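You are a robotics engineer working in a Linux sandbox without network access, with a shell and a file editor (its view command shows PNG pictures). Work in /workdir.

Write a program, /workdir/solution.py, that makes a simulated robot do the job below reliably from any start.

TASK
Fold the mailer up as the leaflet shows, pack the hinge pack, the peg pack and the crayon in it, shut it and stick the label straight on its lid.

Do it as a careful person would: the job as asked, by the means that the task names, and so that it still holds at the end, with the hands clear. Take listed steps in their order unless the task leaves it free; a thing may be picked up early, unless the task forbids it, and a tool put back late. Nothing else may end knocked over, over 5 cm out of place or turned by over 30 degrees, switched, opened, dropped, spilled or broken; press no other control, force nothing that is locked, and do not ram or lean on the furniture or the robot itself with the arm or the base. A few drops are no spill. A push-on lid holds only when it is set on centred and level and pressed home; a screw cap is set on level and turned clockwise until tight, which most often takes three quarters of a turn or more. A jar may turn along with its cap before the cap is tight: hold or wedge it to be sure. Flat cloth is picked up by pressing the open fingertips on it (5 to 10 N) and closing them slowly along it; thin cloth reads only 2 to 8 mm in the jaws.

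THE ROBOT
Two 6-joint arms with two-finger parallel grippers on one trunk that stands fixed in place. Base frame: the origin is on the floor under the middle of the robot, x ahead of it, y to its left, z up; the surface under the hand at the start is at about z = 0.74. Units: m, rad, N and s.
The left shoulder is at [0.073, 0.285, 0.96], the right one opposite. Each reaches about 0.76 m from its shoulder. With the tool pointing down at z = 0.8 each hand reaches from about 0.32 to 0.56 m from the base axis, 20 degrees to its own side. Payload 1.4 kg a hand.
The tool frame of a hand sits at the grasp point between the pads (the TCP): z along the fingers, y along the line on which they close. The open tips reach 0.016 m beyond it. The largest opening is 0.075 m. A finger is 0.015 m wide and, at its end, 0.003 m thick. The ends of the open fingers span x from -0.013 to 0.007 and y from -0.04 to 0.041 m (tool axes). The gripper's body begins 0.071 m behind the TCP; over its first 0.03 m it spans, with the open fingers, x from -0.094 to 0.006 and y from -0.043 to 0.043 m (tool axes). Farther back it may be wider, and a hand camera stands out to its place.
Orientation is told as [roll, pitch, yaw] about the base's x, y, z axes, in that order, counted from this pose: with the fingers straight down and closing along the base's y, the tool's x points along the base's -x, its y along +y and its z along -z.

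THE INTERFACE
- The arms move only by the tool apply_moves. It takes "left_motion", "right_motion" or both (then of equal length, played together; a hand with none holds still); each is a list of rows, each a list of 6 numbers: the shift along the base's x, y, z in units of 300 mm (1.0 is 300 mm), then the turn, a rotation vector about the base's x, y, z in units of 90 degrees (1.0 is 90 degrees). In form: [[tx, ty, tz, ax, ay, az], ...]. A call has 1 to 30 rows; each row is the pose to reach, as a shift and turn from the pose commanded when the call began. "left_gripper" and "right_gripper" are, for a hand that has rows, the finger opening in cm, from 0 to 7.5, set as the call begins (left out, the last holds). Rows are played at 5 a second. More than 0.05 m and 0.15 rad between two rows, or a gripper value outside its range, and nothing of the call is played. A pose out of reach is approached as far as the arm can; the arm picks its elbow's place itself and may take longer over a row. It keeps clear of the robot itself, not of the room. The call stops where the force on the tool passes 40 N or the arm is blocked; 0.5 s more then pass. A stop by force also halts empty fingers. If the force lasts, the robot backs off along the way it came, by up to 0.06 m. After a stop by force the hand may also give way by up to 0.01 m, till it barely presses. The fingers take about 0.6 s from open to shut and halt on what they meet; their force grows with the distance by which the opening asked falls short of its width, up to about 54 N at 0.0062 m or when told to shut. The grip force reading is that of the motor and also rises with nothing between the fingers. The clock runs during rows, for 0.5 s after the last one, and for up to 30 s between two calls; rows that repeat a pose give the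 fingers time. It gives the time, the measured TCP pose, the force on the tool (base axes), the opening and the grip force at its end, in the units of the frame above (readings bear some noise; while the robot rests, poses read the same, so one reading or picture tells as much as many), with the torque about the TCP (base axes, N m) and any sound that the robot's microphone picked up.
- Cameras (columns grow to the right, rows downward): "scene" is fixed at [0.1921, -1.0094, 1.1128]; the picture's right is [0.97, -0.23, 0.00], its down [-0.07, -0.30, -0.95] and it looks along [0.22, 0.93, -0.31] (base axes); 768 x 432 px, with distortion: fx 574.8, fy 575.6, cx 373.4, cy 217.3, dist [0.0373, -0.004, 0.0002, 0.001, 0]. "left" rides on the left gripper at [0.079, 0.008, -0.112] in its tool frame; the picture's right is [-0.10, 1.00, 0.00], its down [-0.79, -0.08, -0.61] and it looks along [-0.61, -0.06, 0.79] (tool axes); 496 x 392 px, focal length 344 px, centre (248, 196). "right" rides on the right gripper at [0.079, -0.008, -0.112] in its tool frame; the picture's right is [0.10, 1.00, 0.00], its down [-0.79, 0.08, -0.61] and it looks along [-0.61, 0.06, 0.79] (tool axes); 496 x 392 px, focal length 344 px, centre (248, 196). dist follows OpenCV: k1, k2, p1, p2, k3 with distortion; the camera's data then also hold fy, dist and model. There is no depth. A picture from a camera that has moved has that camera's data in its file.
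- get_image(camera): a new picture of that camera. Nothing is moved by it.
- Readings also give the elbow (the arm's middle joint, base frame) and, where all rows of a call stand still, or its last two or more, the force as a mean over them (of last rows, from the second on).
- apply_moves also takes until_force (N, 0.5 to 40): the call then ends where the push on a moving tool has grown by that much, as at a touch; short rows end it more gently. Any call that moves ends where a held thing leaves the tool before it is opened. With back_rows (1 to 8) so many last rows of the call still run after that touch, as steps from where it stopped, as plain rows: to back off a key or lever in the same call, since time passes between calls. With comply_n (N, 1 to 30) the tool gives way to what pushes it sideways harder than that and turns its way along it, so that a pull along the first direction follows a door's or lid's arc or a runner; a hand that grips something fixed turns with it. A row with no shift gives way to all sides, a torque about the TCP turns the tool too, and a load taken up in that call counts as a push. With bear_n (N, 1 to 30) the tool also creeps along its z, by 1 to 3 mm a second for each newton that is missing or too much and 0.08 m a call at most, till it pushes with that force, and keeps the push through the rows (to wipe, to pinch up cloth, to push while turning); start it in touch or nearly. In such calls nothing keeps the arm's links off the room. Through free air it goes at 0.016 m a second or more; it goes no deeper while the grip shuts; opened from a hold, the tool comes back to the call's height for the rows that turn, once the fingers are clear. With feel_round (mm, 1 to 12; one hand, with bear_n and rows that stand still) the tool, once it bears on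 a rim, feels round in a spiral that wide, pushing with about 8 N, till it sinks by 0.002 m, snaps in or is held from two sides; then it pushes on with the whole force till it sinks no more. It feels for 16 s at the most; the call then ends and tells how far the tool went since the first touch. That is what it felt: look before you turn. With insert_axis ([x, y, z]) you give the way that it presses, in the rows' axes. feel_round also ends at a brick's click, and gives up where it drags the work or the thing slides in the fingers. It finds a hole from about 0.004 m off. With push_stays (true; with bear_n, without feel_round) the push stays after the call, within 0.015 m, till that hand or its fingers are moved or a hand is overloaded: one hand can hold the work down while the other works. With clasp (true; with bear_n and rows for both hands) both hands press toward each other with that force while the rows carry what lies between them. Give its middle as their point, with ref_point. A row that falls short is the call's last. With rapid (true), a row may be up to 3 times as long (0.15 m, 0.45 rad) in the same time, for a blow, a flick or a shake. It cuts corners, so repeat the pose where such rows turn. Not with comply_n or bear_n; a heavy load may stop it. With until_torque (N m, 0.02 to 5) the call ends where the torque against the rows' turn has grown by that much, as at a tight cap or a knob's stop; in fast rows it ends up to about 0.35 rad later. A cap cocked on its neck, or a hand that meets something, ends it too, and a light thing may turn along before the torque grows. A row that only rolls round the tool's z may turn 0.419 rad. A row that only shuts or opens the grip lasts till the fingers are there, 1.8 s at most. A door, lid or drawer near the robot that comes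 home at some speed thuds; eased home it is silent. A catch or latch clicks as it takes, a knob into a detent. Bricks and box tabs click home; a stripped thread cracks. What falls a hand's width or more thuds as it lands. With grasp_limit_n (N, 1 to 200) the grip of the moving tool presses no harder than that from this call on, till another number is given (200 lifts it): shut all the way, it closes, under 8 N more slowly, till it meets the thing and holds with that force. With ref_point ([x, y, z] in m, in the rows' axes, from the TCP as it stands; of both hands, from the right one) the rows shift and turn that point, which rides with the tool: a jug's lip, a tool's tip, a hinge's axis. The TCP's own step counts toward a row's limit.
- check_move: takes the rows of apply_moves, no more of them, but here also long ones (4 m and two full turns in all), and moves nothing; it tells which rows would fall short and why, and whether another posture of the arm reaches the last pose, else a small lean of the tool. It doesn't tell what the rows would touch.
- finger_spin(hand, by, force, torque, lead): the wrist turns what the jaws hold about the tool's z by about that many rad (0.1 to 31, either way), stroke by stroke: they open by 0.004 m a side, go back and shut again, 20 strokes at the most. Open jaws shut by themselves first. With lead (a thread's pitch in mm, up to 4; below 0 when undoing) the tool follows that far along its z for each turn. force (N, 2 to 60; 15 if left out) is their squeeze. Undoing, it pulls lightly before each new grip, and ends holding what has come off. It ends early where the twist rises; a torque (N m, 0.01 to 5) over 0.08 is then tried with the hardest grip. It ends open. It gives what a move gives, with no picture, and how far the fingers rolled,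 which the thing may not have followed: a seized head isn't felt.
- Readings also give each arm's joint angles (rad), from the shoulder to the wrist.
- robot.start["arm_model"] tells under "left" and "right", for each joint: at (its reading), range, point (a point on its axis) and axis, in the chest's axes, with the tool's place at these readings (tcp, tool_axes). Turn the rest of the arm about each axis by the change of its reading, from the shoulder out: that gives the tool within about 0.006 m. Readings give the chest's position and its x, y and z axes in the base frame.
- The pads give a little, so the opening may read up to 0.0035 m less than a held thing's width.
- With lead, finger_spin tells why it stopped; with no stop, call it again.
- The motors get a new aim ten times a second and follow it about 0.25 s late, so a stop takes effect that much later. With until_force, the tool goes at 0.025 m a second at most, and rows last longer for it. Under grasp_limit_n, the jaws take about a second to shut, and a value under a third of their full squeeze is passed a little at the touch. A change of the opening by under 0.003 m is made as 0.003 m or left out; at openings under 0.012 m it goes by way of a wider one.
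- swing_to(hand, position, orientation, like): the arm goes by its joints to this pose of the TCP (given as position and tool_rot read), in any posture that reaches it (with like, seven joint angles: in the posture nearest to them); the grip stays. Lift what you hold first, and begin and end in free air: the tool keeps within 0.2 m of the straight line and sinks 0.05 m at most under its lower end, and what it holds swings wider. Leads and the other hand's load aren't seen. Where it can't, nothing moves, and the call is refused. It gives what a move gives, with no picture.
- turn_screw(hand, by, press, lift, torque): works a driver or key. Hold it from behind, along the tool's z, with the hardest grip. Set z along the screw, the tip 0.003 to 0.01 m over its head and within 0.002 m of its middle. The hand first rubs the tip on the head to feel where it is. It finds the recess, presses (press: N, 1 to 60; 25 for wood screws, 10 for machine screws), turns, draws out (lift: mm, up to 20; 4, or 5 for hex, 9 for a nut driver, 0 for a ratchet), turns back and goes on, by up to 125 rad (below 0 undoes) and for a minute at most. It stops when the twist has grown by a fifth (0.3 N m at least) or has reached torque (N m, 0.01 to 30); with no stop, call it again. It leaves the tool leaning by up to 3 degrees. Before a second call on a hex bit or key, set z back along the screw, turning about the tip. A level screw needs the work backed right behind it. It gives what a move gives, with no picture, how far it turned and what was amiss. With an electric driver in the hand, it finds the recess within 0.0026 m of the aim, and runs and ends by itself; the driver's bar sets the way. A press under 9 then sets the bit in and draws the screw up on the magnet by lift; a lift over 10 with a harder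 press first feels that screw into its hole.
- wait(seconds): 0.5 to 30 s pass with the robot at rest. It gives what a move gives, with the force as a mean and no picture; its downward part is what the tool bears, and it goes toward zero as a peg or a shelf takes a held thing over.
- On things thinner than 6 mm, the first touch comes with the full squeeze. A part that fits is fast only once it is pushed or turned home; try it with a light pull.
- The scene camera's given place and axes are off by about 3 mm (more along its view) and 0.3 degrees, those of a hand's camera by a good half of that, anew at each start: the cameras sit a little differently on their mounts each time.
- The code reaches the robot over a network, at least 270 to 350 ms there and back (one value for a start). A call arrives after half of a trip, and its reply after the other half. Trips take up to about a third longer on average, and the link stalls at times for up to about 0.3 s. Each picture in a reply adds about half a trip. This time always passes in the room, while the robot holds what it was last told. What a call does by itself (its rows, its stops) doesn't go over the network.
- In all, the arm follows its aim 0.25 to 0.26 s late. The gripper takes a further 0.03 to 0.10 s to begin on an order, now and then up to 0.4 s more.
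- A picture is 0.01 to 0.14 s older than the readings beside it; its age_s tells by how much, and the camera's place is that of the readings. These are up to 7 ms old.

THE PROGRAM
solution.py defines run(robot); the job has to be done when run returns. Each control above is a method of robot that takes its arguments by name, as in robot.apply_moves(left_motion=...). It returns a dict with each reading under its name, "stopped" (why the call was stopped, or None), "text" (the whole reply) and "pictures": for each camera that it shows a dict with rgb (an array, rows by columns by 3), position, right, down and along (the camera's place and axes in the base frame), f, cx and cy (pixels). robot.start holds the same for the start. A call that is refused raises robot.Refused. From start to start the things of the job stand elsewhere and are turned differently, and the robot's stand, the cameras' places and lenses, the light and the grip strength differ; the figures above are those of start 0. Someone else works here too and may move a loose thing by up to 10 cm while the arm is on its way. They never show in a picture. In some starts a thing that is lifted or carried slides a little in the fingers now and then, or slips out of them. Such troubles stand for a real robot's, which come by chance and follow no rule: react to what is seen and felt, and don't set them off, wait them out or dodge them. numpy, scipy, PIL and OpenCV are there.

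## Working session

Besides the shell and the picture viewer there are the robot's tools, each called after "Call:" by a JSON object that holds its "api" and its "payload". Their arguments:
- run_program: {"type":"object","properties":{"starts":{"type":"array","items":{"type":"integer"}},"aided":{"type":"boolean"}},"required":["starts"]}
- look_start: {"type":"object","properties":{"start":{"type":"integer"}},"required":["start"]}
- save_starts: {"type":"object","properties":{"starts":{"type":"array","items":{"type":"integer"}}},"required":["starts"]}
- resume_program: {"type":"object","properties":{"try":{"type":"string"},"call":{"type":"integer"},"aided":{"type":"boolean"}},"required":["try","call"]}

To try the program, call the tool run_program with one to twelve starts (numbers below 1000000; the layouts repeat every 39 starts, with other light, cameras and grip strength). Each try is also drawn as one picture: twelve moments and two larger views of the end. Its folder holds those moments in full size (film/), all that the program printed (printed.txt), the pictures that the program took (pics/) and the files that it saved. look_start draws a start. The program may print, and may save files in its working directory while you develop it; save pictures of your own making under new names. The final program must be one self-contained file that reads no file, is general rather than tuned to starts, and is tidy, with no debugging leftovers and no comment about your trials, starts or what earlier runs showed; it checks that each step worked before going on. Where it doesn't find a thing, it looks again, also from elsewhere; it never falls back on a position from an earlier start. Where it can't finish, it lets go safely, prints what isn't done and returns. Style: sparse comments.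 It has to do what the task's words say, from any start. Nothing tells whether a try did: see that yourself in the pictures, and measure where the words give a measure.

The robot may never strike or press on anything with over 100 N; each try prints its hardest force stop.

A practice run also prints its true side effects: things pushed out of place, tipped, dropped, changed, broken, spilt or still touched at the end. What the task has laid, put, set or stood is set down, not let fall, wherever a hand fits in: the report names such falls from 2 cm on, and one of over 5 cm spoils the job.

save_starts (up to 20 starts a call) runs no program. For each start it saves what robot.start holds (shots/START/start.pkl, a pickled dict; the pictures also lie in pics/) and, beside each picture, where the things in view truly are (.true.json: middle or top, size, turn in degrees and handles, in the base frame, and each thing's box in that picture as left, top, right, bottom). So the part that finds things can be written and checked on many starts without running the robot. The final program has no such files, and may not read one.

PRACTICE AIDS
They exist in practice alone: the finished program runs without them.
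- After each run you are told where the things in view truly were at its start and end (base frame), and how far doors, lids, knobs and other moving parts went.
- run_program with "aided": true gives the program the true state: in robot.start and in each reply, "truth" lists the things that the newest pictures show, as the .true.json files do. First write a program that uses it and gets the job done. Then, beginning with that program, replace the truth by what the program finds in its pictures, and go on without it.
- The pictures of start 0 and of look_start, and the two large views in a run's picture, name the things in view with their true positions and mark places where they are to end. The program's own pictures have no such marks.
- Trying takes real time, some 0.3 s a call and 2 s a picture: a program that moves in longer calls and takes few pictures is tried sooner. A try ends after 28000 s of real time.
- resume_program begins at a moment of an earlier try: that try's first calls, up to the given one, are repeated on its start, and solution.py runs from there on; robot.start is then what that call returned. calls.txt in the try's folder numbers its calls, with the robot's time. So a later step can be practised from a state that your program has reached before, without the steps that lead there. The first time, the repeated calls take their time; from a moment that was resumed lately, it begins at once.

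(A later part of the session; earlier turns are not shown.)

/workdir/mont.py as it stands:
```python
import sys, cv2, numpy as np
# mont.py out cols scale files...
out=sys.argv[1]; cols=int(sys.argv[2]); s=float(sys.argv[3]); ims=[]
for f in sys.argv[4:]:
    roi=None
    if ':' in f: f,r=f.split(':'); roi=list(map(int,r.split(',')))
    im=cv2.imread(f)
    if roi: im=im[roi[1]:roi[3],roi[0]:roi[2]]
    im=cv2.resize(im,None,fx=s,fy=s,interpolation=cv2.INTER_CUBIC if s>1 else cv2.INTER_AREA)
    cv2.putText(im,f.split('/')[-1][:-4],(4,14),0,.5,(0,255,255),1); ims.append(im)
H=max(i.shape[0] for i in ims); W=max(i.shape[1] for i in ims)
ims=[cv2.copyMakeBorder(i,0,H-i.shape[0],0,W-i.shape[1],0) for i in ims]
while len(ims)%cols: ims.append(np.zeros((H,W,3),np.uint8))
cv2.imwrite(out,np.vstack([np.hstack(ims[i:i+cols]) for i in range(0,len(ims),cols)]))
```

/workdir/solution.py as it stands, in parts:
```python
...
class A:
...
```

View /workdir/v/a.png

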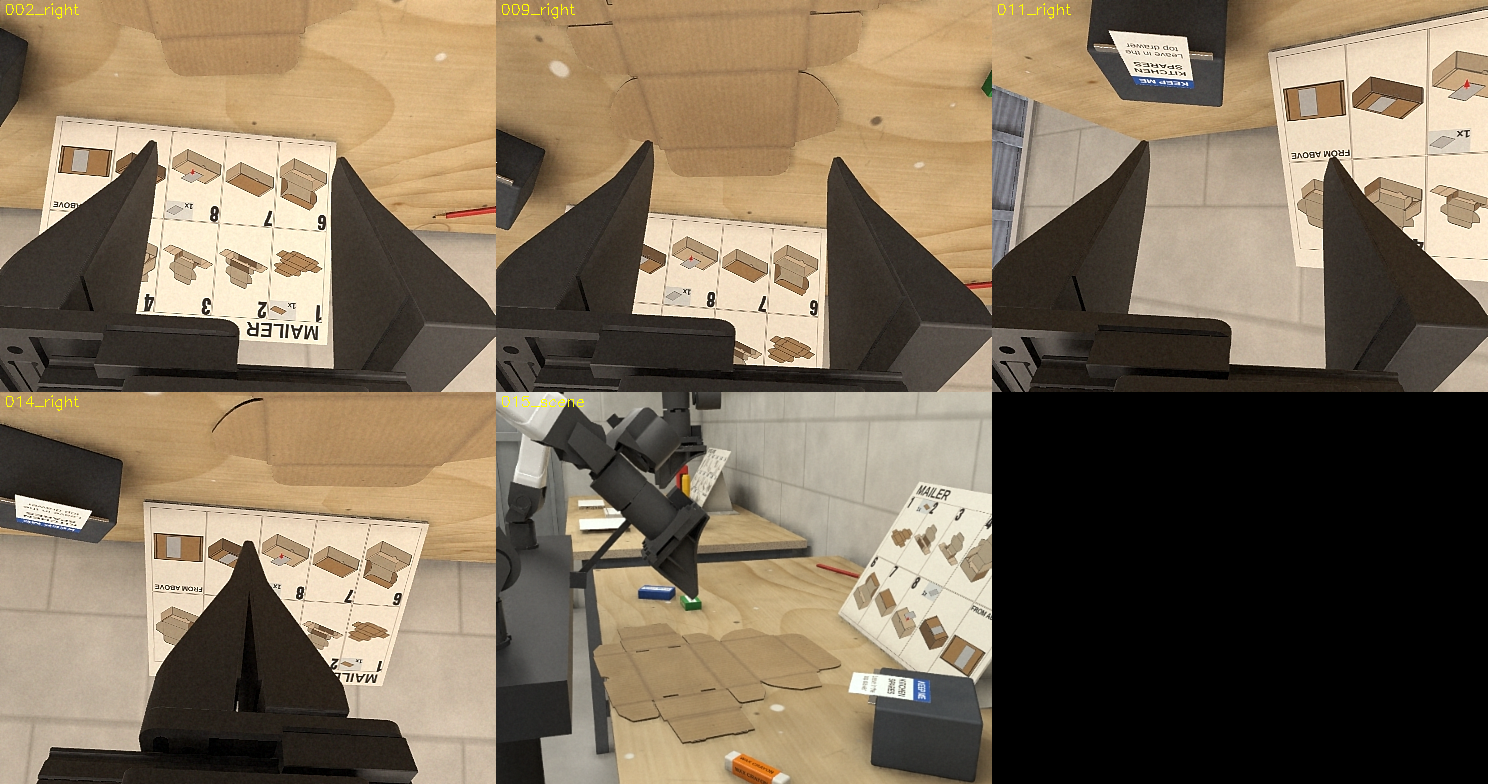

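```bash
mkdir -p /workdir/src; cd /workdir; cat > kin.py <<'E'
import numpy as np, pickle
from scipy.spatial.transform import Rotation as Rot
R0=np.diag([-1.,1,-1])
def rot(r,p,y): return Rot.from_euler('xyz',[r,p,y],degrees=True).as_matrix()@R0
def rodr(v):
    t=np.sqrt(v@v)
    if t<1e-12: return np.eye(3)
    x,y,z=v/t; K=np.array([[0,-z,y],[z,0,-x],[-y,x,0]])
    return np.eye(3)+np.sin(t)*K+(1-np.cos(t))*K@K
def logr(R):
    return Rot.from_matrix(R).as_rotvec()
class Kin:
    def __init__(s,m,chest=(0,0,.96)):
        i=[0,1,3,4,5,6]
        s.at=np.array(m['at'])[i]; s.rng=np.array(m['range'])[i]
        s.pt=np.array(m['point'])[i]+chest; s.ax=np.array(m['axis'])[i]; s.ax/=np.linalg.norm(s.ax,axis=1)[:,None]
        s.p=np.array(m['tcp'])+chest; s.R=Rot.from_matrix(np.array(m['tool_axes']).T).as_matrix()
    def fk(s,q,jac=False):
        R=np.eye(3); t=np.zeros(3); P=[];A=[]
        for k in range(6):
            P.append(R@s.pt[k]+t); A.append(R@s.ax[k])
            Q=rodr(s.ax[k]*(q[k]-s.at[k])); t=t+R@(s.pt[k]-Q@s.pt[k]); R=R@Q
        p=R@s.p+t
        if not jac: return p,R@s.R
        P=np.array(P);A=np.array(A)
        return p,R@s.R,np.vstack([np.cross(A,p-P).T,A.T]),P
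    def ik(s,p,R,q=None,n=60):
        q=np.array(s.at if q is None else q,float)
        for _ in range(n):
            p1,R1,J,_p=s.fk(q,True); e=np.r_[p-p1,logr(R@R1.T)*.2]; J[3:]*=.2
            if e@e<1e-9: break
            d=J.T@np.linalg.solve(J@J.T+1e-5*np.eye(6),e); d*=min(1,.4/abs(d).max()); q=q+d
        return q,np.sqrt(e@e),min((q-s.rng[:,0]).min(),(s.rng[:,1]-q).min())
if __name__=='__main__':
    np.set_printoptions(precision=3,suppress=True,linewidth=200)
    S=pickle.load(open('shots/0/start.pkl','rb'))
    K=Kin(S['arm_model']['right'])
    p,R=K.fk(np.array([0.269, -0.457, 2.67, 0.157, 1.759, 0.194])); print(p,Rot.from_matrix(R@R0).as_euler('xyz'))
    print(K.fk(np.array([0,0,np.pi/2,np.pi/2,np.pi/2,0]),True)[::3])
    for z in (.755,.80,.85,.9,1.0):
      for pit in (45,30,15,0,-15,-30,-45,-60,-75):
        ok=[];q=None
        for r in np.arange(.1,.8,.01):
            q1,e,m=K.ik(np.array([.06+r,-.3,z]),rot(0,pit,0),[0,.6,1.4,1,1.57,0])
            if e<1e-3 and m>0: ok.append(r)
        print(z,pit,(round(min(ok),2),round(max(ok),2)) if ok else None,end=' | ')
      print()
E
python3 kin.py
```

```text
[ 0.328 -0.25   0.897] [ 0.004 -0.79  -0.003]
(array([ 0.281, -0.3  ,  1.044]), array([[ 0.06 , -0.3  ,  0.919],
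       [ 0.08 , -0.3  ,  0.96 ],
       [ 0.08 , -0.3  ,  1.224],
       [ 0.325, -0.3  ,  1.284],
       [ 0.365, -0.3  ,  1.21 ],
       [ 0.325, -0.3  ,  1.175]]))
0.755 45 (np.float64(0.1), np.float64(0.28)) | 0.755 30 (np.float64(0.1), np.float64(0.35)) | 0.755 15 (np.float64(0.1), np.float64(0.42)) | 0.755 0 (np.float64(0.1), np.float64(0.49)) | 0.755 -15 (np.float64(0.12), np.float64(0.55)) | 0.755 -30 (np.float64(0.19), np.float64(0.61)) | 0.755 -45 (np.float64(0.25), np.float64(0.67)) | 0.755 -60 (np.float64(0.32), np.float64(0.72)) | 0.755 -75 (np.float64(0.46), np.float64(0.74)) | 
0.8 45 (np.float64(0.1), np.float64(0.26)) | 0.8 30 (np.float64(0.1), np.float64(0.34)) | 0.8 15 (np.float64(0.1), np.float64(0.42)) | 0.8 0 (np.float64(0.1), np.float64(0.48)) | 0.8 -15 (np.float64(0.1), np.float64(0.55)) | 0.8 -30 (np.float64(0.15), np.float64(0.61)) | 0.8 -45 (np.float64(0.24), np.float64(0.67)) | 0.8 -60 (np.float64(0.3), np.float64(0.72)) | 0.8 -75 (np.float64(0.42), np.float64(0.75)) | 
0.85 45 (np.float64(0.1), np.float64(0.23)) | 0.85 30 (np.float64(0.1), np.float64(0.31)) | 0.85 15 (np.float64(0.1), np.float64(0.39)) | 0.85 0 (np.float64(0.1), np.float64(0.47)) | 0.85 -15 (np.float64(0.1), np.float64(0.53)) | 0.85 -30 (np.float64(0.1), np.float64(0.6)) | 0.85 -45 (np.float64(0.14), np.float64(0.66)) | 0.85 -60 (np.float64(0.28), np.float64(0.72)) | 0.85 -75 (np.float64(0.34), np.float64(0.75)) | 
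0.9 45 (np.float64(0.1), np.float64(0.18)) | 0.9 30 (np.float64(0.1), np.float64(0.26)) | 0.9 15 (np.float64(0.1), np.float64(0.36)) | 0.9 0 (np.float64(0.1), np.float64(0.45)) | 0.9 -15 (np.float64(0.1), np.float64(0.52)) | 0.9 -30 (np.float64(0.1), np.float64(0.59)) | 0.9 -45 (np.float64(0.12), np.float64(0.65)) | 0.9 -60 (np.float64(0.18), np.float64(0.71)) | 0.9 -75 (np.float64(0.32), np.float64(0.75)) | 
1.0 45 None | 1.0 30 None | 1.0 15 None | 1.0 0 (np.float64(0.1), np.float64(0.35)) | 1.0 -15 (np.float64(0.1), np.float64(0.46)) | 1.0 -30 (np.float64(0.1), np.float64(0.54)) | 1.0 -45 (np.float64(0.1), np.float64(0.61)) | 1.0 -60 (np.float64(0.11), np.float64(0.68)) | 1.0 -75 (np.float64(0.19), np.float64(0.73)) | 
```

```bash
cd /workdir; cat > devlib.py <<'E'
import os, sys, time, json, pickle
import numpy as np
from scipy.spatial.transform import Rotation as Rot
from kin import *
np.set_printoptions(precision=4,suppress=True,linewidth=200)
V=lambda *a: np.array(a,float)
LOG=open('log.txt','a')
def log(*a): print(*a,file=LOG,flush=True)
HANDS=('left','right')
class Bot:
    def __init__(s,robot):
        s.r=robot; s.n=0; s.T={}; s.pos={}; s.R={}; s.read(robot.start)
        s.cmd={h:(s.pos[h].copy(),s.R[h].copy()) for h in HANDS}
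    def read(s,r):
        s.last=r
        for h in HANDS:
            s.pos[h]=np.array(r[h+'_position']); s.R[h]=Rot.from_euler('xyz',r[h+'_tool_rot']).as_matrix()@R0
        s.note(r)
    def note(s,r):
        t=r.get('truth') or []
        if isinstance(t,dict): t=t['things']
        for x in t: s.T[x['name']]=x
        return t
    def look(s,cam):
        r=s.r.get_image(camera=cam); s.n+=1; t=s.note(r)
        pickle.dump(dict(pic=r['pictures'][cam],truth=t,last={k:v for k,v in s.last.items() if k not in('pictures','truth')}),open(f'p{s.n:03d}_{cam}.pkl','wb'))
        m=s.T['mailer']
        log(s.n,'look',cam,'mailer',m['centre'],m['yaw'],m.get('tilt'),{x['name'][7:]:x['now'] for x in t if 'now' in x and abs(x['now'])>.9})
        return r['pictures'][cam]
    def go(s,v=.04,w=.13,hold=0,tag='',**k):
        W={h:k.pop(h) for h in HANDS if h in k}
        W={h:(x if isinstance(x,list) else [x]) for h,x in W.items()}
        cur={h:s.cmd[h] for h in W}; rows={h:[] for h in W}
        for i in range(max(len(x) for x in W.values())):
            nxt={h:W[h][min(i,len(W[h])-1)] for h in W}
            nxt={h:(np.array(x[0] if x[0] is not None else cur[h][0],float),x[1] if x[1] is not None else cur[h][1]) for h,x in nxt.items()}
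            rv={h:logr(nxt[h][1]@cur[h][1].T) for h in W}
            n=int(np.ceil(max([1]+[max(np.linalg.norm(nxt[h][0]-cur[h][0])/v,np.linalg.norm(rv[h])/w) for h in W])-1e-6))
            for h in W:
                for j in range(1,n+1): rows[h].append((cur[h][0]+(nxt[h][0]-cur[h][0])*j/n,rodr(rv[h]*j/n)@cur[h][1]))
            cur=nxt
        for h in W: rows[h]+=[cur[h]]*hold
        N=len(next(iter(rows.values())))
        for a in range(0,N,30):
            for h in W:
                p0,Ra=s.cmd[h]
                k[h+'_motion']=[[float(x) for x in np.r_[(p-p0)/.3,logr(R@Ra.T)/(np.pi/2)]] for p,R in rows[h][a:a+30]]
                s.cmd[h]=rows[h][a:a+30][-1]
            r=s.r.apply_moves(**k); s.n+=1; s.read(r)
            extra=[f'{x}: {r[x]}' for x in r if x not in s.r.start and 'allow' not in x and x not in('truth',)]
            short=any('reach' in x for x in extra)
            log(s.n,tag,'t',r['t'],*[f"{h[0]} {s.pos[h]} d{np.round((s.pos[h]-s.cmd[h][0])*1e3,1)} dR{np.round(np.degrees(logr(s.R[h]@s.cmd[h][1].T)),1)} F{r[h+'_force']} g{r[h+'_gripper_width']}" for h in W],r['stopped'] or '',*extra)
            if r['stopped'] or short:
                for h in W: s.cmd[h]=(s.pos[h].copy(),s.R[h].copy())
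                break
        return r
    def by(s,h,d,**k): return s.go(**{h:(s.cmd[h][0]+d,None)},**k)
E
cat > solution.py <<'E'
import sys; sys.path.insert(0,'/workdir')
from devlib import *
def run(robot):
    b=Bot(robot)
    b.go(left=(V(.30,.25,.98),rot(0,0,0)),right=(V(.25,-.30,.95),rot(0,12,0)));b.look('right')
    b.go(right=(V(.25,-.17,.95),rot(0,12,0)));b.look('right')
    b.go(right=(V(.25,-.32,.85),rot(0,25,0)));b.look('right')
    b.go(right=(V(.25,-.17,.85),rot(0,25,0)));b.look('right')
    b.go(right=(V(.33,-.30,.85),rot(0,25,0)));b.look('right')
    b.go(right=(V(.42,-.25,.85),rot(0,12,0)));b.look('right')
    b.go(right=(V(.46,-.17,.85),rot(0,0,10)));b.look('right')
    b.go(right=(V(.50,-.20,.93),rot(0,-25,0)));b.look('right')
    b.go(right=(V(.50,-.10,.93),rot(0,-25,0)));b.look('right')
    b.go(right=(V(.45,-.40,.87),rot(0,0,-30)));b.look('right')
    b.go(right=(V(.33,-.20,.80),rot(0,0,0)),right_gripper=0);b.look('right')
    r=b.go(right=(V(.33,-.20,.74),rot(0,0,0)),until_force=4,v=.005);log(r['text']);b.look('right')
    b.by('right',V(0,0,0),hold=2)
    for i in range(6): b.by('right',V(0,0,-.003),hold=2)
    b.look('right')
    for i in range(8): b.by('right',V(0,0,.003),hold=2)
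    for i in range(6): b.by('right',V(0.002,0,.0),hold=2)
    for i in range(6): b.by('right',V(0,0.002,.0),hold=2)
    b.look('scene')
E
```

```text
(no output)
```

Call:
{"api": "run_program", "payload": {"starts": [0], "aided": true}}

```text
start 0: the program ran to its end; ended at 71 s after 53 calls; force stops 0; side effects: none; picture: runs/004_start0/film.png
truly, at the start (base frame, m): mailer middle [0.314, -0.171, 0.741], turned -84.0 degrees; hinge pack middle [0.344, 0.247, 0.75], turned 154.0 degrees; mailer inside top [0.318, -0.17, 0.743], turned -84.0 degrees; peg pack middle [0.405, 0.156, 0.749], turned -87.0 degrees; crayon middle [0.357, -0.486, 0.749], turned -55.0 degrees; label middle [0.534, -0.447, 0.815], turned -121.0 degrees; mailer left wall top middle [0.296, -0.012, 0.741], turned to 0.0 degrees (shut 90.0, open 0.0); mailer left inner wall middle [0.292, 0.02, 0.741], turned to 0.0 degrees (shut 90.0, open 0.0); mailer left outer wall middle [0.3, -0.044, 0.741], turned to -0.0 degrees (shut 90.0, open 0.0); mailer right outer wall middle [0.328, -0.297, 0.741], turned to -0.0 degrees (shut 90.0, open 0.0); mailer right front ear middle [0.246, -0.298, 0.741], turned to -0.0 degrees (shut 90.0, open 0.0); mailer left front ear middle [0.219, -0.062, 0.741], turned to -0.0 degrees (shut 90.0, open 0.0); mailer right wall top middle [0.332, -0.329, 0.741], turned to 0.0 degrees (shut 90.0, open 0.0); mailer front wall middle [0.232, -0.18, 0.741], turned to -0.0 degrees (shut 90.0, open 0.0); mailer right inner wall middle [0.336, -0.361, 0.741], turned to 0.0 degrees (shut 90.0, open 0.0); mailer right back ear middle [0.408, -0.279, 0.741], turned to 0.0 degrees (shut 90.0, open 0.0)
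truly, at the end (base frame, m): mailer middle [0.314, -0.171, 0.741], turned -84.0 degrees; hinge pack middle [0.344, 0.247, 0.75], turned 154.0 degrees; mailer inside top [0.318, -0.17, 0.743], turned -84.0 degrees; peg pack middle [0.405, 0.156, 0.749], turned -87.0 degrees; crayon middle [0.357, -0.486, 0.749], turned -55.0 degrees; label middle [0.534, -0.447, 0.815], turned -121.0 degrees; mailer back wall middle [0.397, -0.161, 0.741], turned to -0.0 degrees (shut 90.0, open 0.0); mailer right outer wall middle [0.328, -0.297, 0.741], turned to -0.0 degrees (shut 90.0, open 0.0); mailer right back ear middle [0.409, -0.279, 0.742], turned to 0.0 degrees (shut 90.0, open 0.0); mailer front wall middle [0.232, -0.18, 0.741], turned to -0.0 degrees (shut 90.0, open 0.0); mailer lid middle [0.477, -0.152, 0.741], turned to -0.0 degrees (shut 90.0, open 0.0); mailer right wall top middle [0.332, -0.329, 0.741], turned to 0.0 degrees (shut 90.0, open 0.0); mailer right front ear middle [0.246, -0.298, 0.741], turned to -0.0 degrees (shut 90.0, open 0.0); mailer left back ear middle [0.382, -0.044, 0.741], turned to -0.0 degrees (shut 90.0, open 0.0); mailer left outer wall middle [0.3, -0.044, 0.741], turned to -0.0 degrees (shut 90.0, open 0.0); mailer right lid wing middle [0.49, -0.26, 0.741], turned to 0.0 degrees (shut 90.0, open 0.0)
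truly, parts that move: mailer left wall top turns from 90 (shut) to 0 (open) degrees: 0 at the start, 0 to 0 on the way, 0 at the end; mailer left inner wall turns from 90 (shut) to 0 (open) degrees: 0 at the start, 0 to 0 on the way, 0 at the end; mailer left outer wall turns from 90 (shut) to 0 (open) degrees: -0 at the start, -0 to -0 on the way, -0 at the end; mailer right outer wall turns from 90 (shut) to 0 (open) degrees: -0 at the start, -0 to -0 on the way, -0 at the end; mailer right front ear turns from 90 (shut) to 0 (open) degrees: -0 at the start, -0 to -0 on the way, -0 at the end; mailer left front ear turns from 90 (shut) to 0 (open) degrees: -0 at the start, -0 to -0 on the way, -0 at the end; mailer right wall top turns from 90 (shut) to 0 (open) degrees: 0 at the start, 0 to 0 on the way, 0 at the end; mailer front wall turns from 90 (shut) to 0 (open) degrees: -0 at the start, -0 to -0 on the way, -0 at the end
```

```bash
cd /workdir; d=$(ls -d runs/* | tail -1); grep -v -E "^left|^chest|look" $d/log.txt | cut -c1-300; ls $d/pics | tr '\n' ' '
```

```text
1  t 2.1 l [0.3018 0.2516 0.9798] d[ 1.8  1.6 -0.2] dR[ 0.3 -0.1  0.2] F[1.3, -0.9, -0.4] g0.075 r [ 0.252  -0.2994  0.9507] d[2.  0.6 0.7] dR[ 0.3 -0.6 -0.2] F[0.3, 0.9, -0.2] g0.075 
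3  t 4.3 r [ 0.2476 -0.1715  0.9494] d[-2.4 -1.5 -0.6] dR[-0.1  0.2  0.1] F[-1.2, -0.3, 0.0] g0.075 
5  t 6.8 r [ 0.2506 -0.3187  0.8516] d[0.6 1.3 1.6] dR[-0.  -0.2 -0.1] F[-1.4, 0.9, 1.3] g0.075 
7  t 9.1 r [ 0.2516 -0.1714  0.8484] d[ 1.6 -1.4 -1.6] dR[ 0.  -0.4  0.1] F[-1.8, 0.4, -0.8] g0.075 
9  t 11.3 r [ 0.3294 -0.3012  0.8489] d[-0.6 -1.2 -1.1] dR[-0.  -0.4 -0.3] F[-1.1, 0.4, -0.2] g0.075 
11  t 13.4 r [ 0.4176 -0.2513  0.8497] d[-2.4 -1.3 -0.3] dR[-0.3  0.1  0.1] F[-3.5, -0.2, -0.5] g0.075 
13  t 15.4 r [ 0.4568 -0.1721  0.8504] d[-3.2 -2.1  0.4] dR[0.  0.2 0.1] F[-1.0, -0.6, -1.0] g0.075 
15  t 17.9 r [ 0.4991 -0.2012  0.9275] d[-0.9 -1.2 -2.5] dR[0.2 0.4 0.2] F[3.3, 0.6, 0.2] g0.075 
17  t 19.9 r [ 0.4972 -0.1002  0.9299] d[-2.8 -0.2 -0.1] dR[ 0.3 -0.2  0.2] F[-3.1, -1.4, -1.2] g0.075 
19  t 23.1 r [ 0.4517 -0.4025  0.8696] d[ 1.7 -2.5 -0.4] dR[-0.  -0.5 -0.3] F[2.6, 0.0, -1.0] g0.075 
21  t 25.9 r [ 0.3303 -0.1988  0.7982] d[ 0.3  1.2 -1.8] dR[0.1 0.3 0.2] F[1.7, 1.5, -0.2] g0.0 
23  t 29.5 r [ 0.3303 -0.1986  0.7594] d[ 0.3  1.4 19.4] dR[ 0.3 -0.1  0.2] F[-0.2, -0.4, -0.2] g0.0 stopped in row 11 (right hand): the force on the tool changed by as much as was asked; the commanded pose now lies on the row's line, as far along as the tool got stopped in row 11 (right hand): the 
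t: 29.5
right_position: [0.3303, -0.1986, 0.7594]
right_tool_rot: [0.005, -0.002, 0.004]
right_force: [-0.2, -0.4, -0.2]
right_wrist_torque: [-0.01, 0.03, -0.03]
right_gripper_width: 0.0
right_grasp_force: 41.5
right_joint angles: [0.311, 0.552, 0.0, 2.082, 0.504, 1.567, 0.307]
right_elbow: [0.211, -0.252, 1.1851]
right joints allow a turn about the tool's z of: [1.745, -2.443]
stopped in row 11 (right hand): the force on the tool changed by as much as was asked; the commanded pose now lies on the row's line, as far along as the tool got
25  t 31.5 r [ 0.3304 -0.199   0.7593] d[ 0.1 -0.4 -0.1] dR[-0.   0.  -0.1] F[0.6, 0.0, -0.2] g0.0  left_mean force: [-0.09, -0.01, -0.02] right_mean force: [0.05, 0.14, 0.04]
26  t 33.0 r [ 0.3303 -0.1989  0.7586] d[ 0.  -0.3  2.2] dR[ 0.  -0.1 -0. ] F[0.6, 0.2, 3.3] g0.0  left_mean force: [-0.22, -0.07, -0.22] right_mean force: [0.52, -0.06, 4.04]
27  t 34.5 r [ 0.3304 -0.199   0.7583] d[ 0.1 -0.4  4.9] dR[ 0.  -0.1 -0.1] F[0.7, 0.0, 5.1] g0.0  left_mean force: [0.15, -0.05, 0.2] right_mean force: [0.04, -0.12, 6.46]
28  t 36.0 r [ 0.3304 -0.199   0.7582] d[ 0.1 -0.4  7.8] dR[ 0.  -0.1 -0.1] F[0.2, -0.3, 8.0] g0.0  left_mean force: [0.27, -0.08, -0.1] right_mean force: [-0.35, -0.45, 8.13]
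29  t 37.4 r [ 0.3303 -0.1988  0.7582] d[ 0.  -0.2 10.8] dR[0. 0. 0.] F[-0.5, -0.2, 10.7] g0.0  left_mean force: [0.24, 0.12, -0.04] right_mean force: [-0.3, -0.2, 10.63]
30  t 39.0 r [ 0.3303 -0.1988  0.758 ] d[ 0.  -0.2 13.6] dR[-0.   0.  -0.1] F[-1.7, -0.9, 12.7] g0.0  left_mean force: [0.21, 0.45, 0.37] right_mean force: [-0.54, -0.35, 12.69]
31  t 40.5 r [ 0.3304 -0.199   0.7579] d[ 0.1 -0.4 16.5] dR[-0.   0.1 -0.1] F[-1.3, -0.4, 12.9] g0.0  left_mean force: [0.01, -0.01, 0.07] right_mean force: [-1.56, -0.55, 14.42]
33  t 42.5 r [ 0.3304 -0.199   0.758 ] d[ 0.1 -0.4 13.6] dR[-0.   0.1 -0.1] F[-0.4, -0.4, 11.0] g0.0  left_mean force: [-0.06, 0.13, 0.02] right_mean force: [-0.15, -0.37, 11.18]
34  t 44.0 r [ 0.3304 -0.1989  0.7583] d[ 0.1 -0.3 10.9] dR[-0.   0.1 -0.1] F[-0.3, 0.0, 7.2] g0.0  left_mean force: [0.04, 0.04, 0.02] right_mean force: [-0.31, -0.18, 7.65]
35  t 45.4 r [ 0.3304 -0.1988  0.7584] d[ 0.1 -0.2  8. ] dR[-0.   0.1 -0.1] F[0.6, 0.2, 6.3] g0.0  left_mean force: [-0.14, 0.09, 0.02] right_mean force: [0.38, 0.13, 6.07]
36  t 46.9 r [ 0.3305 -0.199   0.7585] d[ 0.2 -0.4  5.1] dR[-0.   0.1 -0.1] F[-0.8, 0.7, 5.6] g0.0  left_mean force: [-0.08, -0.33, -0.09] right_mean force: [-0.08, 0.11, 3.98]
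37  t 48.4 r [ 0.3301 -0.1985  0.7586] d[-0.2  0.1  2.2] dR[-0.1  0.1 -0. ] F[-0.7, -0.7, 2.0] g0.0  left_mean force: [0.27, 0.11, -0.05] right_mean force: [-0.79, 0.07, 1.92]
38  t 49.8 r [ 0.3303 -0.1987  0.7589] d[ 0.  -0.1 -0.5] dR[-0.1  0.1 -0. ] F[-1.2, -0.5, 0.2] g0.0  left_mean force: [-0.16, -0.29, -0.09] right_mean force: [-0.31, 0.12, 0.27]
39  t 51.3 r [ 0.3299 -0.1991  0.7592] d[-0.4 -0.5 -3.2] dR[-0.1  0.2 -0.1] F[0.4, 0.2, 0.3] g0.0  left_mean force: [-0.12, 0.12, 0.18] right_mean force: [0.03, 0.1, -0.45]
40  t 52.8 r [ 0.3289 -0.199   0.7611] d[-1.4 -0.4 -4.3] dR[-0.2  0.4 -0.1] F[-1.0, -0.8, -0.1] g0.0  left_mean force: [-0.02, 0.04, -0.06] right_mean force: [0.14, -0.08, -0.3]
41  t 54.3 r [ 0.3315 -0.1988  0.7628] d[-0.8 -0.2 -2.6] dR[-0.1  0.3 -0.1] F[-1.2, 0.4, -0.6] g0.0  left_mean force: [-0.07, -0.14, -0.07] right_mean force: [-0.92, 0.08, 0.07]
42  t 55.8 r [ 0.3333 -0.1986  0.7637] d[-1.   0.  -1.7] dR[-0.1  0.1 -0.2] F[0.6, 0.5, 0.5] g0.0  left_mean force: [0.07, 0.32, -0.04] right_mean force: [-0.71, -0.08, 0.02]
43  t 57.3 r [ 0.3361 -0.1982  0.7644] d[-0.2  0.4 -1. ] dR[ 0.  -0.1 -0.2] F[-0.9, 0.3, 0.8] g0.0  left_mean force: [0.08, -0.07, -0.02] right_mean force: [-1.07, -0.16, 0.23]
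44  t 58.7 r [ 0.3379 -0.1984  0.7641] d[-0.4  0.2 -1.3] dR[ 0.  -0.1 -0.2] F[-0.8, -1.1, 0.4] g0.0  left_mean force: [-0.05, -0.08, 0.02] right_mean force: [-0.76, -0.07, 0.18]
45  t 60.2 r [ 0.3398 -0.1987  0.7646] d[-0.5 -0.1 -0.8] dR[ 0.  -0.1 -0.2] F[-0.3, 0.4, -0.5] g0.0  left_mean force: [-0.16, -0.03, 0.37] right_mean force: [-1.33, -0.52, 0.38]
46  t 61.7 r [ 0.3423 -0.1986  0.7644] d[ 0.  0. -1.] dR[-0.1 -0.1 -0.2] F[-0.7, 0.4, -0.9] g0.0  left_mean force: [-0.02, -0.08, -0.15] right_mean force: [-1.17, -0.27, 0.16]
47  t 63.2 r [ 0.3421 -0.1975  0.7643] d[-0.2 -0.9 -1.1] dR[-0.1  0.1 -0.1] F[-0.9, -0.6, 0.2] g0.0  left_mean force: [0.1, -0.31, -0.06] right_mean force: [-0.92, -0.41, 0.03]
48  t 64.8 r [ 0.3423 -0.1962  0.7646] d[ 0.  -1.6 -0.8] dR[-0.1  0.1 -0.1] F[-0.6, -1.2, 0.0] g0.0  left_mean force: [0.09, 0.08, -0.2] right_mean force: [-0.77, -0.29, 0.33]
49  t 66.3 r [ 0.3421 -0.1941  0.7645] d[-0.2 -1.5 -0.9] dR[-0.   0.  -0.1] F[-1.3, 0.5, 0.3] g0.0  left_mean force: [-0.04, 0.11, -0.15] right_mean force: [-0.9, -0.58, 0.21]
50  t 67.8 r [ 0.3428 -0.1916  0.764 ] d[ 0.5 -1.  -1.4] dR[-0.   0.  -0.1] F[-1.4, 0.4, 0.1] g0.0  left_mean force: [-0.01, 0.02, 0.31] right_mean force: [-0.76, -0.57, 0.3]
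51  t 69.2 r [ 0.3418 -0.1901  0.7639] d[-0.5 -1.5 -1.5] dR[-0.1  0.1 -0.1] F[0.3, -0.6, 0.6] g0.0  left_mean force: [-0.22, -0.19, -0.07] right_mean force: [-0.39, 0.09, -0.3]
52  t 70.8 r [ 0.3427 -0.1876  0.7648] d[ 0.4 -1.  -0.6] dR[ 0.  -0.1 -0.1] F[-1.1, -0.4, -0.1] g0.0  left_mean force: [-0.19, 0.16, -0.05] right_mean force: [-0.15, -0.39, -0.08]
000_left.json 000_left.png 000_right.json 000_right.png 000_scene.json 000_scene.png 002_right.json 002_right.png 004_right.json 004_right.png 007_right.json 007_right.png 009_right.json 009_right.png 011_right.json 011_right.png 014_right.json 014_right.png 016_right.json 016_right.png 018_right.json 018_right.png 021_right.json 021_right.png 023_right.json 023_right.png 026_right.json 026_right.png 028_right.json 028_right.png 038_right.json 038_right.png 064_scene.json 064_scene.png 
```

```bash
cd /workdir/runs/004_start0/pics; python3 /workdir/mont.py /workdir/v/a.png 4 1 002_right.png 004_right.png 007_right.png 009_right.png 011_right.png 014_right.png 016_right.png 018_right.png 021_right.png 023_right.png 026_right.png 038_right.png
```

```text
(no output)
```

View /workdir/v/a.png

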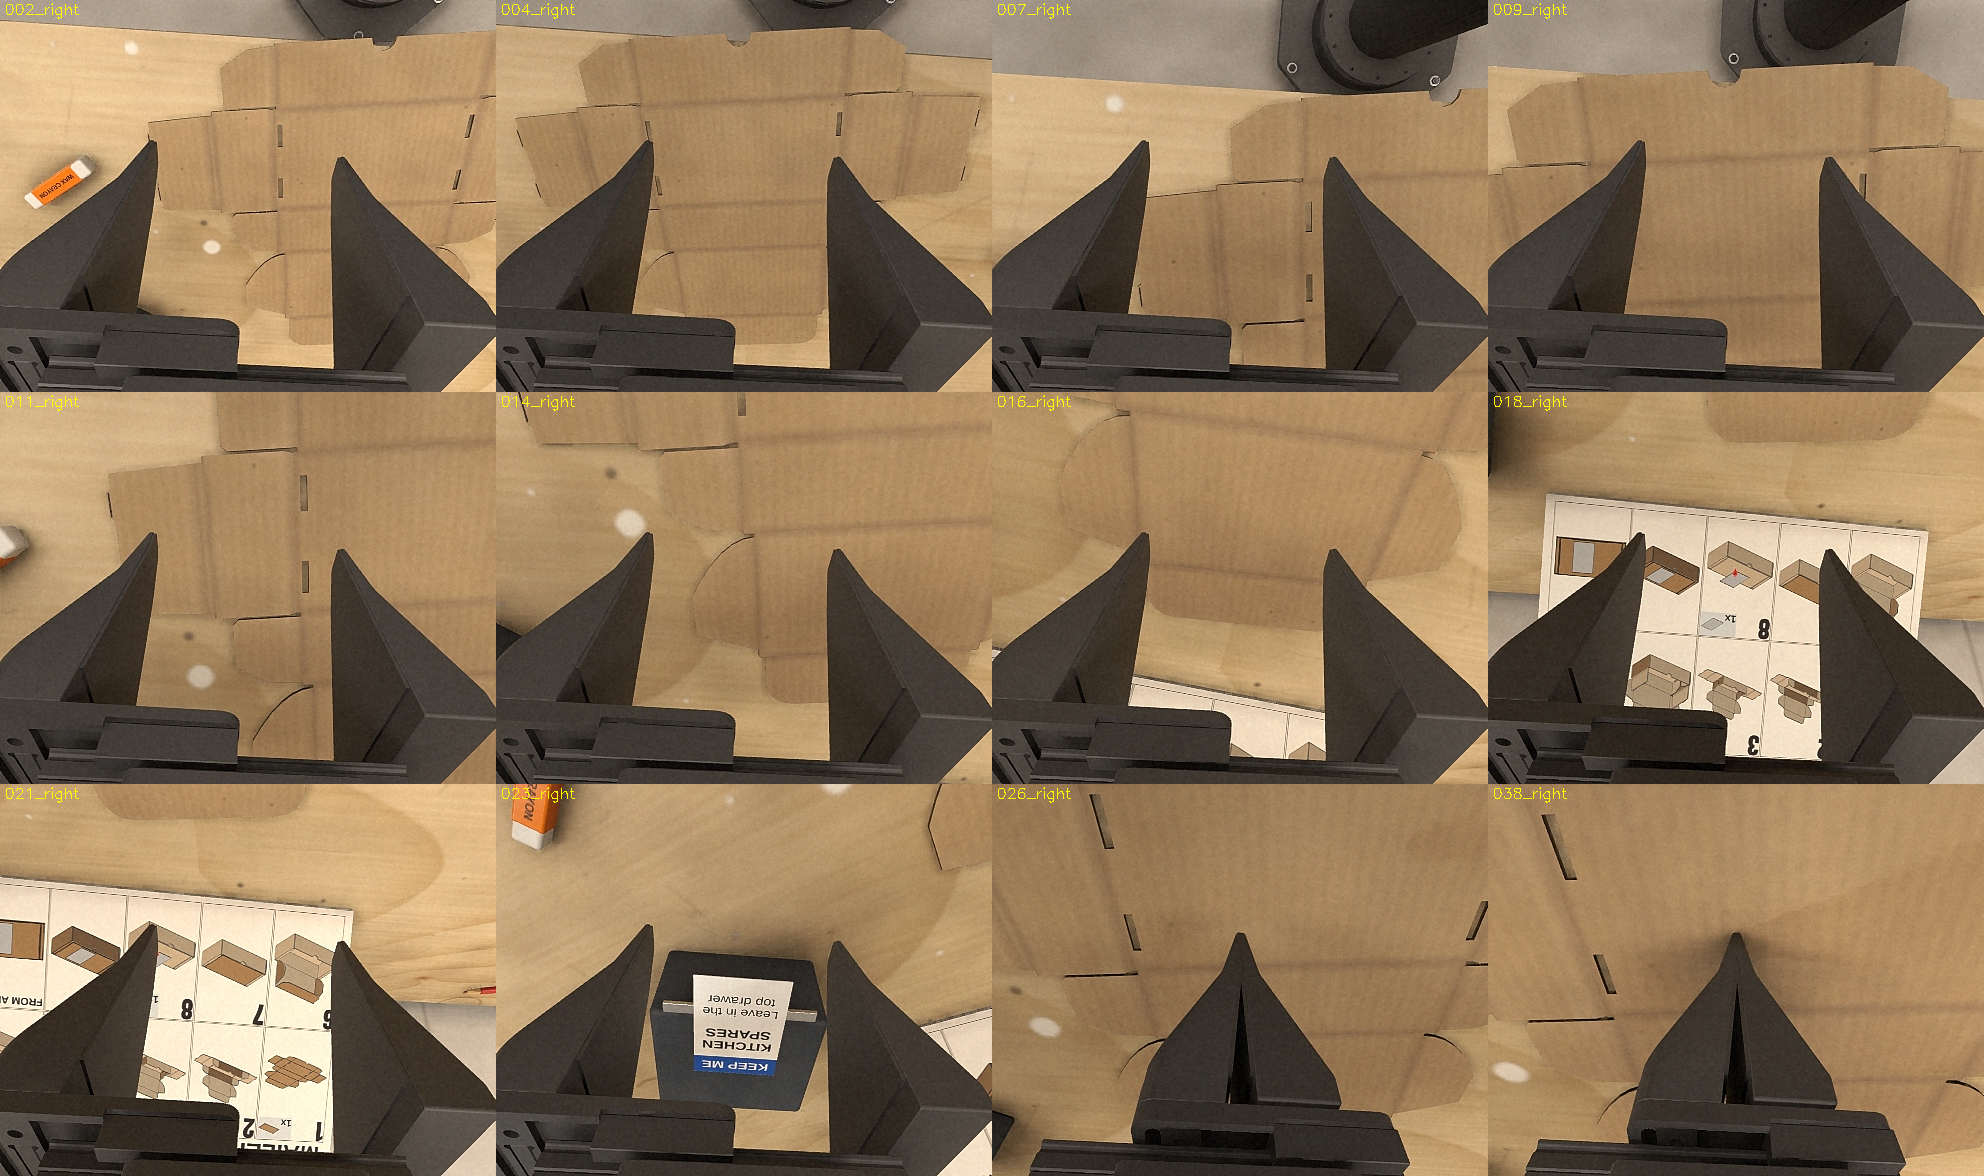

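```bash
cd /workdir; cat > rect.py <<'E'
import numpy as np, cv2, pickle, sys
def proj(pic,P):
    d=P-pic['position']; z=d@pic['along']; x=d@pic['right']/z; y=d@pic['down']/z
    if 'dist' in pic:
        k1,k2,p1,p2,k3=pic['dist']; r=x*x+y*y; g=1+r*(k1+r*(k2+r*k3))
        x,y=x*g+2*p1*x*y+p2*(r+2*x*x),y*g+p1*(r+2*y*y)+2*p2*x*y
    return np.stack([pic['cx']+pic['f']*x,pic['cy']+pic.get('fy',pic['f'])*y],-1)
def rect(pic,c,yaw,x0,x1,y0,y1,s,z=.743):
    X,Y=np.meshgrid(np.arange(x0,x1,1/s),np.arange(y1,y0,-1/s)); a=np.radians(yaw)
    P=np.stack([c[0]+(X*np.cos(a)-Y*np.sin(a))/1e3,c[1]+(X*np.sin(a)+Y*np.cos(a))/1e3,X*0+z],-1)
    uv=proj(pic,P).astype(np.float32)
    return cv2.remap(pic['rgb'][...,::-1].copy(),uv[...,0]-.5,uv[...,1]-.5,cv2.INTER_CUBIC)
def grid(im,x0,x1,y0,y1,s,step=20):
    for x in range(int(np.ceil(x0/step))*step,x1,step):
        u=int((x-x0)*s); cv2.putText(im,str(x),(u-10,10),0,.35,(255,255,255),1)
        for y in range(int(np.ceil(y0/step))*step,y1,step):
            v=int((y1-y)*s); cv2.circle(im,(u,v),1,(255,0,0),-1)
    for y in range(int(np.ceil(y0/step))*step,y1,step): cv2.putText(im,str(y),(0,int((y1-y)*s)+4),0,.35,(255,255,255),1)
    return im
E
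python3 - <<'E'
from rect import *
ims=[]
for s,(c,y) in {7:((.403,-.098),-94),12:((.475,-.043),-88)}.items():
    S=pickle.load(open(f'shots/{s}/start.pkl','rb'))
    ims.append(grid(rect(S['pictures']['scene'],c,y,-240,240,-130,290,2),-240,240,-130,290,2))
cv2.imwrite('v/a.png',np.hstack(ims))
ims=[]
for n in ['p002','p004','p012','p014']:
    D=pickle.load(open(f'runs/004_start0/{n}_right.pkl','rb'))
    im=rect(D['pic'],(.314,-.171),-83.6,-40,240,-130,290,2)
    im=np.clip((im.astype(float)-[95,135,170])*2.5+128,0,255).astype(np.uint8)
    ims.append(grid(im,-40,240,-130,290,2))
cv2.imwrite('v/b.png',np.hstack(ims[:1]+ims[2:]))
E
```

```text
(no output)
```

View /workdir/v/a.png

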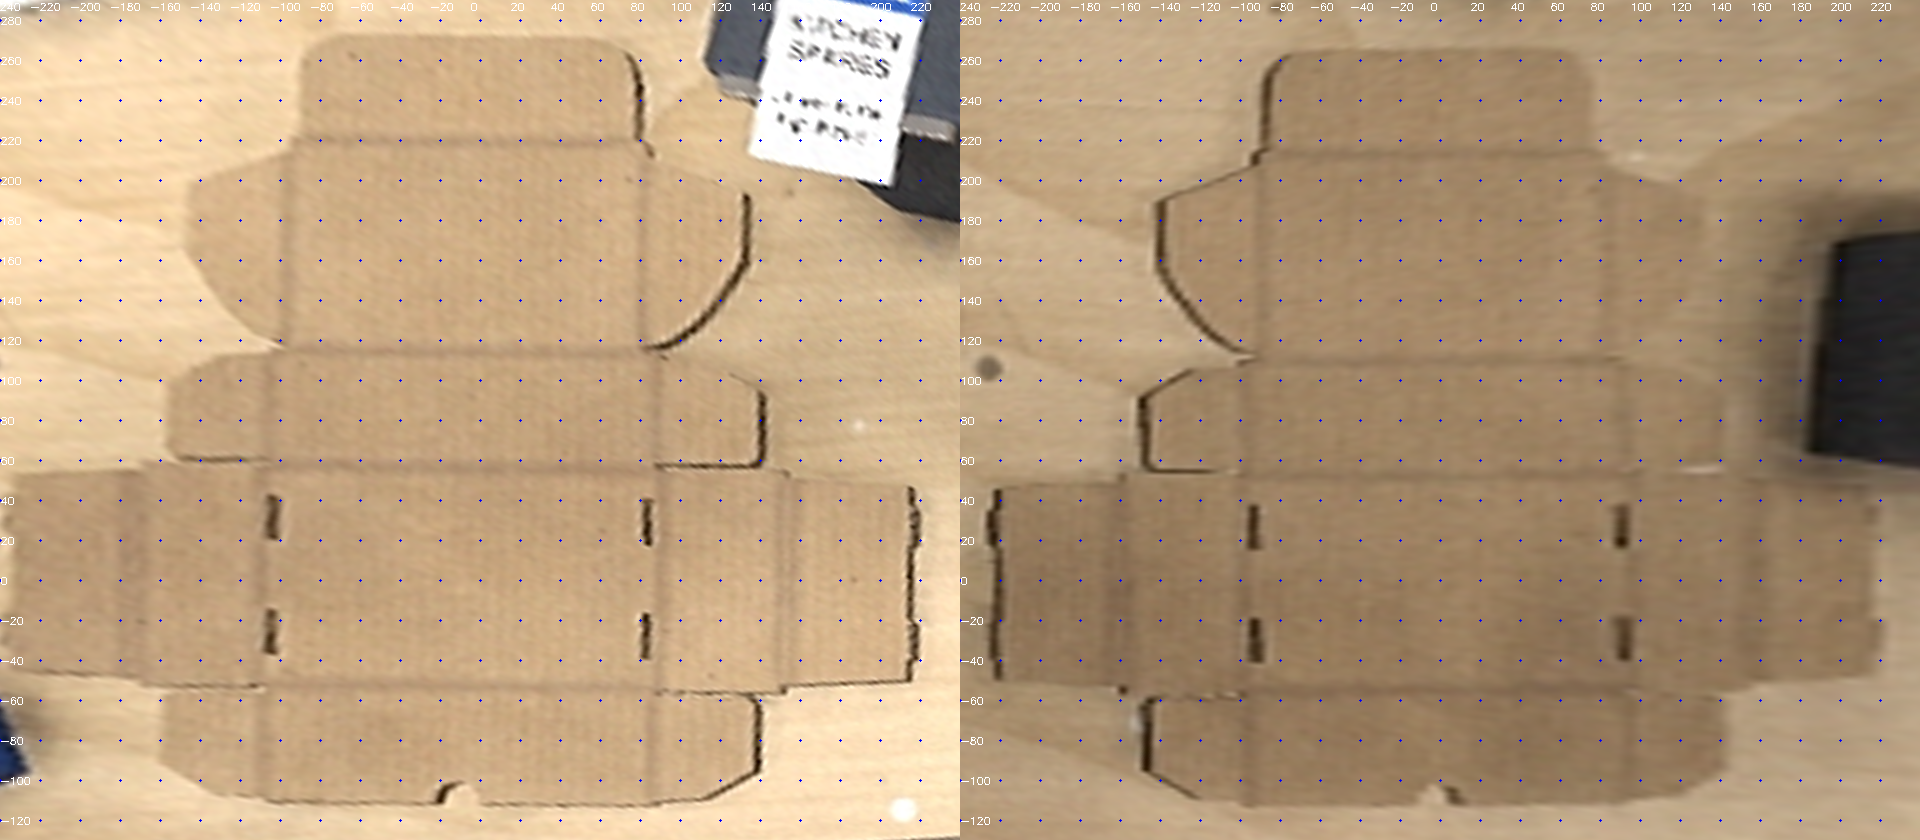

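View /workdir/v/b.png

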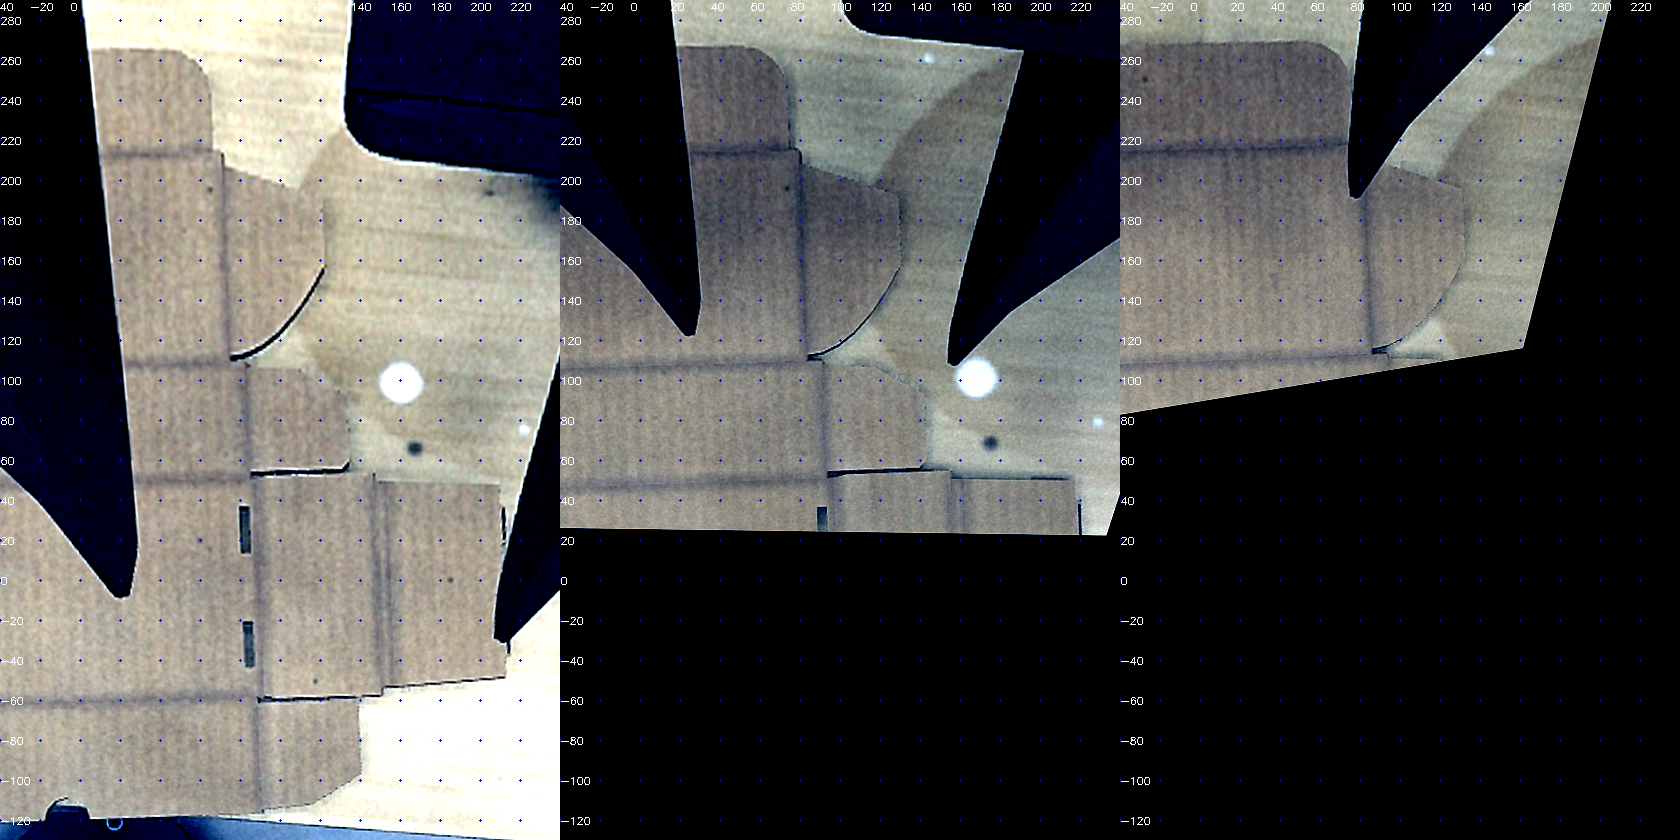

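```bash
cd /workdir; python3 - <<'E'
s=open('devlib.py').read()
s=s.replace("""            extra=[f'{x}: {r[x]}' for x in r if x not in s.r.start and 'allow' not in x and x not in('truth',)]
            short=any('reach' in x for x in extra)""","""            extra=[f'{x}: {r[x]}' for x in r if x not in s.r.start and 'allow' not in x and 'mean' not in x and not x.startswith('stopped') and x not in('truth',)]
            short=any('reach' in x for x in extra)
            extra.append(s.angles())""")
s=s.replace("r['stopped'] or '',*extra)","(r['stopped'] or '')[:70],*extra)")
s=s.replace("""        log(s.n,'look',cam,'mailer',m['centre'],m['yaw'],m.get('tilt'),{x['name'][7:]:x['now'] for x in t if 'now' in x and abs(x['now'])>.9})""","""        log(s.n,'look',cam,s.angles())""")
s=s.replace("""        for x in t: s.T[x['name']]=x""","""        s.seen=[x['name'] for x in t]
        for x in t: s.T[x['name']]=x""")
s+='''
    def angles(s):
        if 'mailer' not in s.T: return ''
        m=s.T['mailer']
        return f"M{m['centre']} {m['yaw']} t{m.get('tilt')} "+' '.join(''.join(w[0] for w in n.split()[1:])+('' if n in s.seen else '?')+f"={x['now']:.0f}" for n,x in s.T.items() if 'now' in x and abs(x['now'])>.9)
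    def frame(s):
        m=s.T['mailer']; s.Mc=V(*m['centre'][:2],.74); s.MR=rodr(V(0,0,np.radians(m['yaw'])))
    def P(s,x,y,z): return s.Mc+s.MR@V(x,y,z)/1e3
    def D(s,x,y,z): return s.MR@V(x,y,z)
    def tip(s,p,R,y=0): return (s.P(*p)-R@V(-.002,y/1e3,.016),R)
def unit(v): return np.array(v,float)/np.linalg.norm(v)
def ori(z,x):
    z=unit(z); x=unit(x-(x@z)*z); return np.column_stack([x,np.cross(z,x),z])
sind=lambda a: np.sin(np.radians(a))
cosd=lambda a: np.cos(np.radians(a))
'''
open('devlib.py','w').write(s)
E
cat > solution.py <<'E'
import sys; sys.path.insert(0,'/workdir')
from devlib import *
def run(robot):
    b=Bot(robot); b.frame()
    RL=ori(b.D(.35,0,-1),b.D(0,-1,0)); RR=ori(b.D(-sind(35),0,-cosd(35)),b.D(0,-1,0))
    b.go(left=b.tip((-40,-20,60),RL),right=b.tip((156,-78,60),RR),left_gripper=0,right_gripper=0)
    b.look('right')
    b.go(left=b.tip((-40,-20,-8),RL),right=b.tip((156,-78,-2),RR),v=.015)
    b.look('right')
    b.go(right=b.tip((138,-78,-1),RR),v=.005,tag='push');b.look('right')
    b.go(right=b.tip((136,-78,14),RR),v=.004,tag='up');b.look('right');b.look('scene')
    def arc(a,r=36): return b.tip((95+r*cosd(a)+3*sind(a),-78,1.5+r*sind(a)-3*cosd(a)),RR)
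    for top in (45,90,120,150,170):
        b.go(right=[arc(a) for a in range(20,top+1,10)],tag=f'arc{top}');b.look('right')
        b.go(right=[arc(a) for a in range(top,19,-10)]+[arc(10)],tag='back');b.look('right')
    r=robot.wait(seconds=20); b.look('right'); b.look('scene')
E
```

```text
(no output)
```

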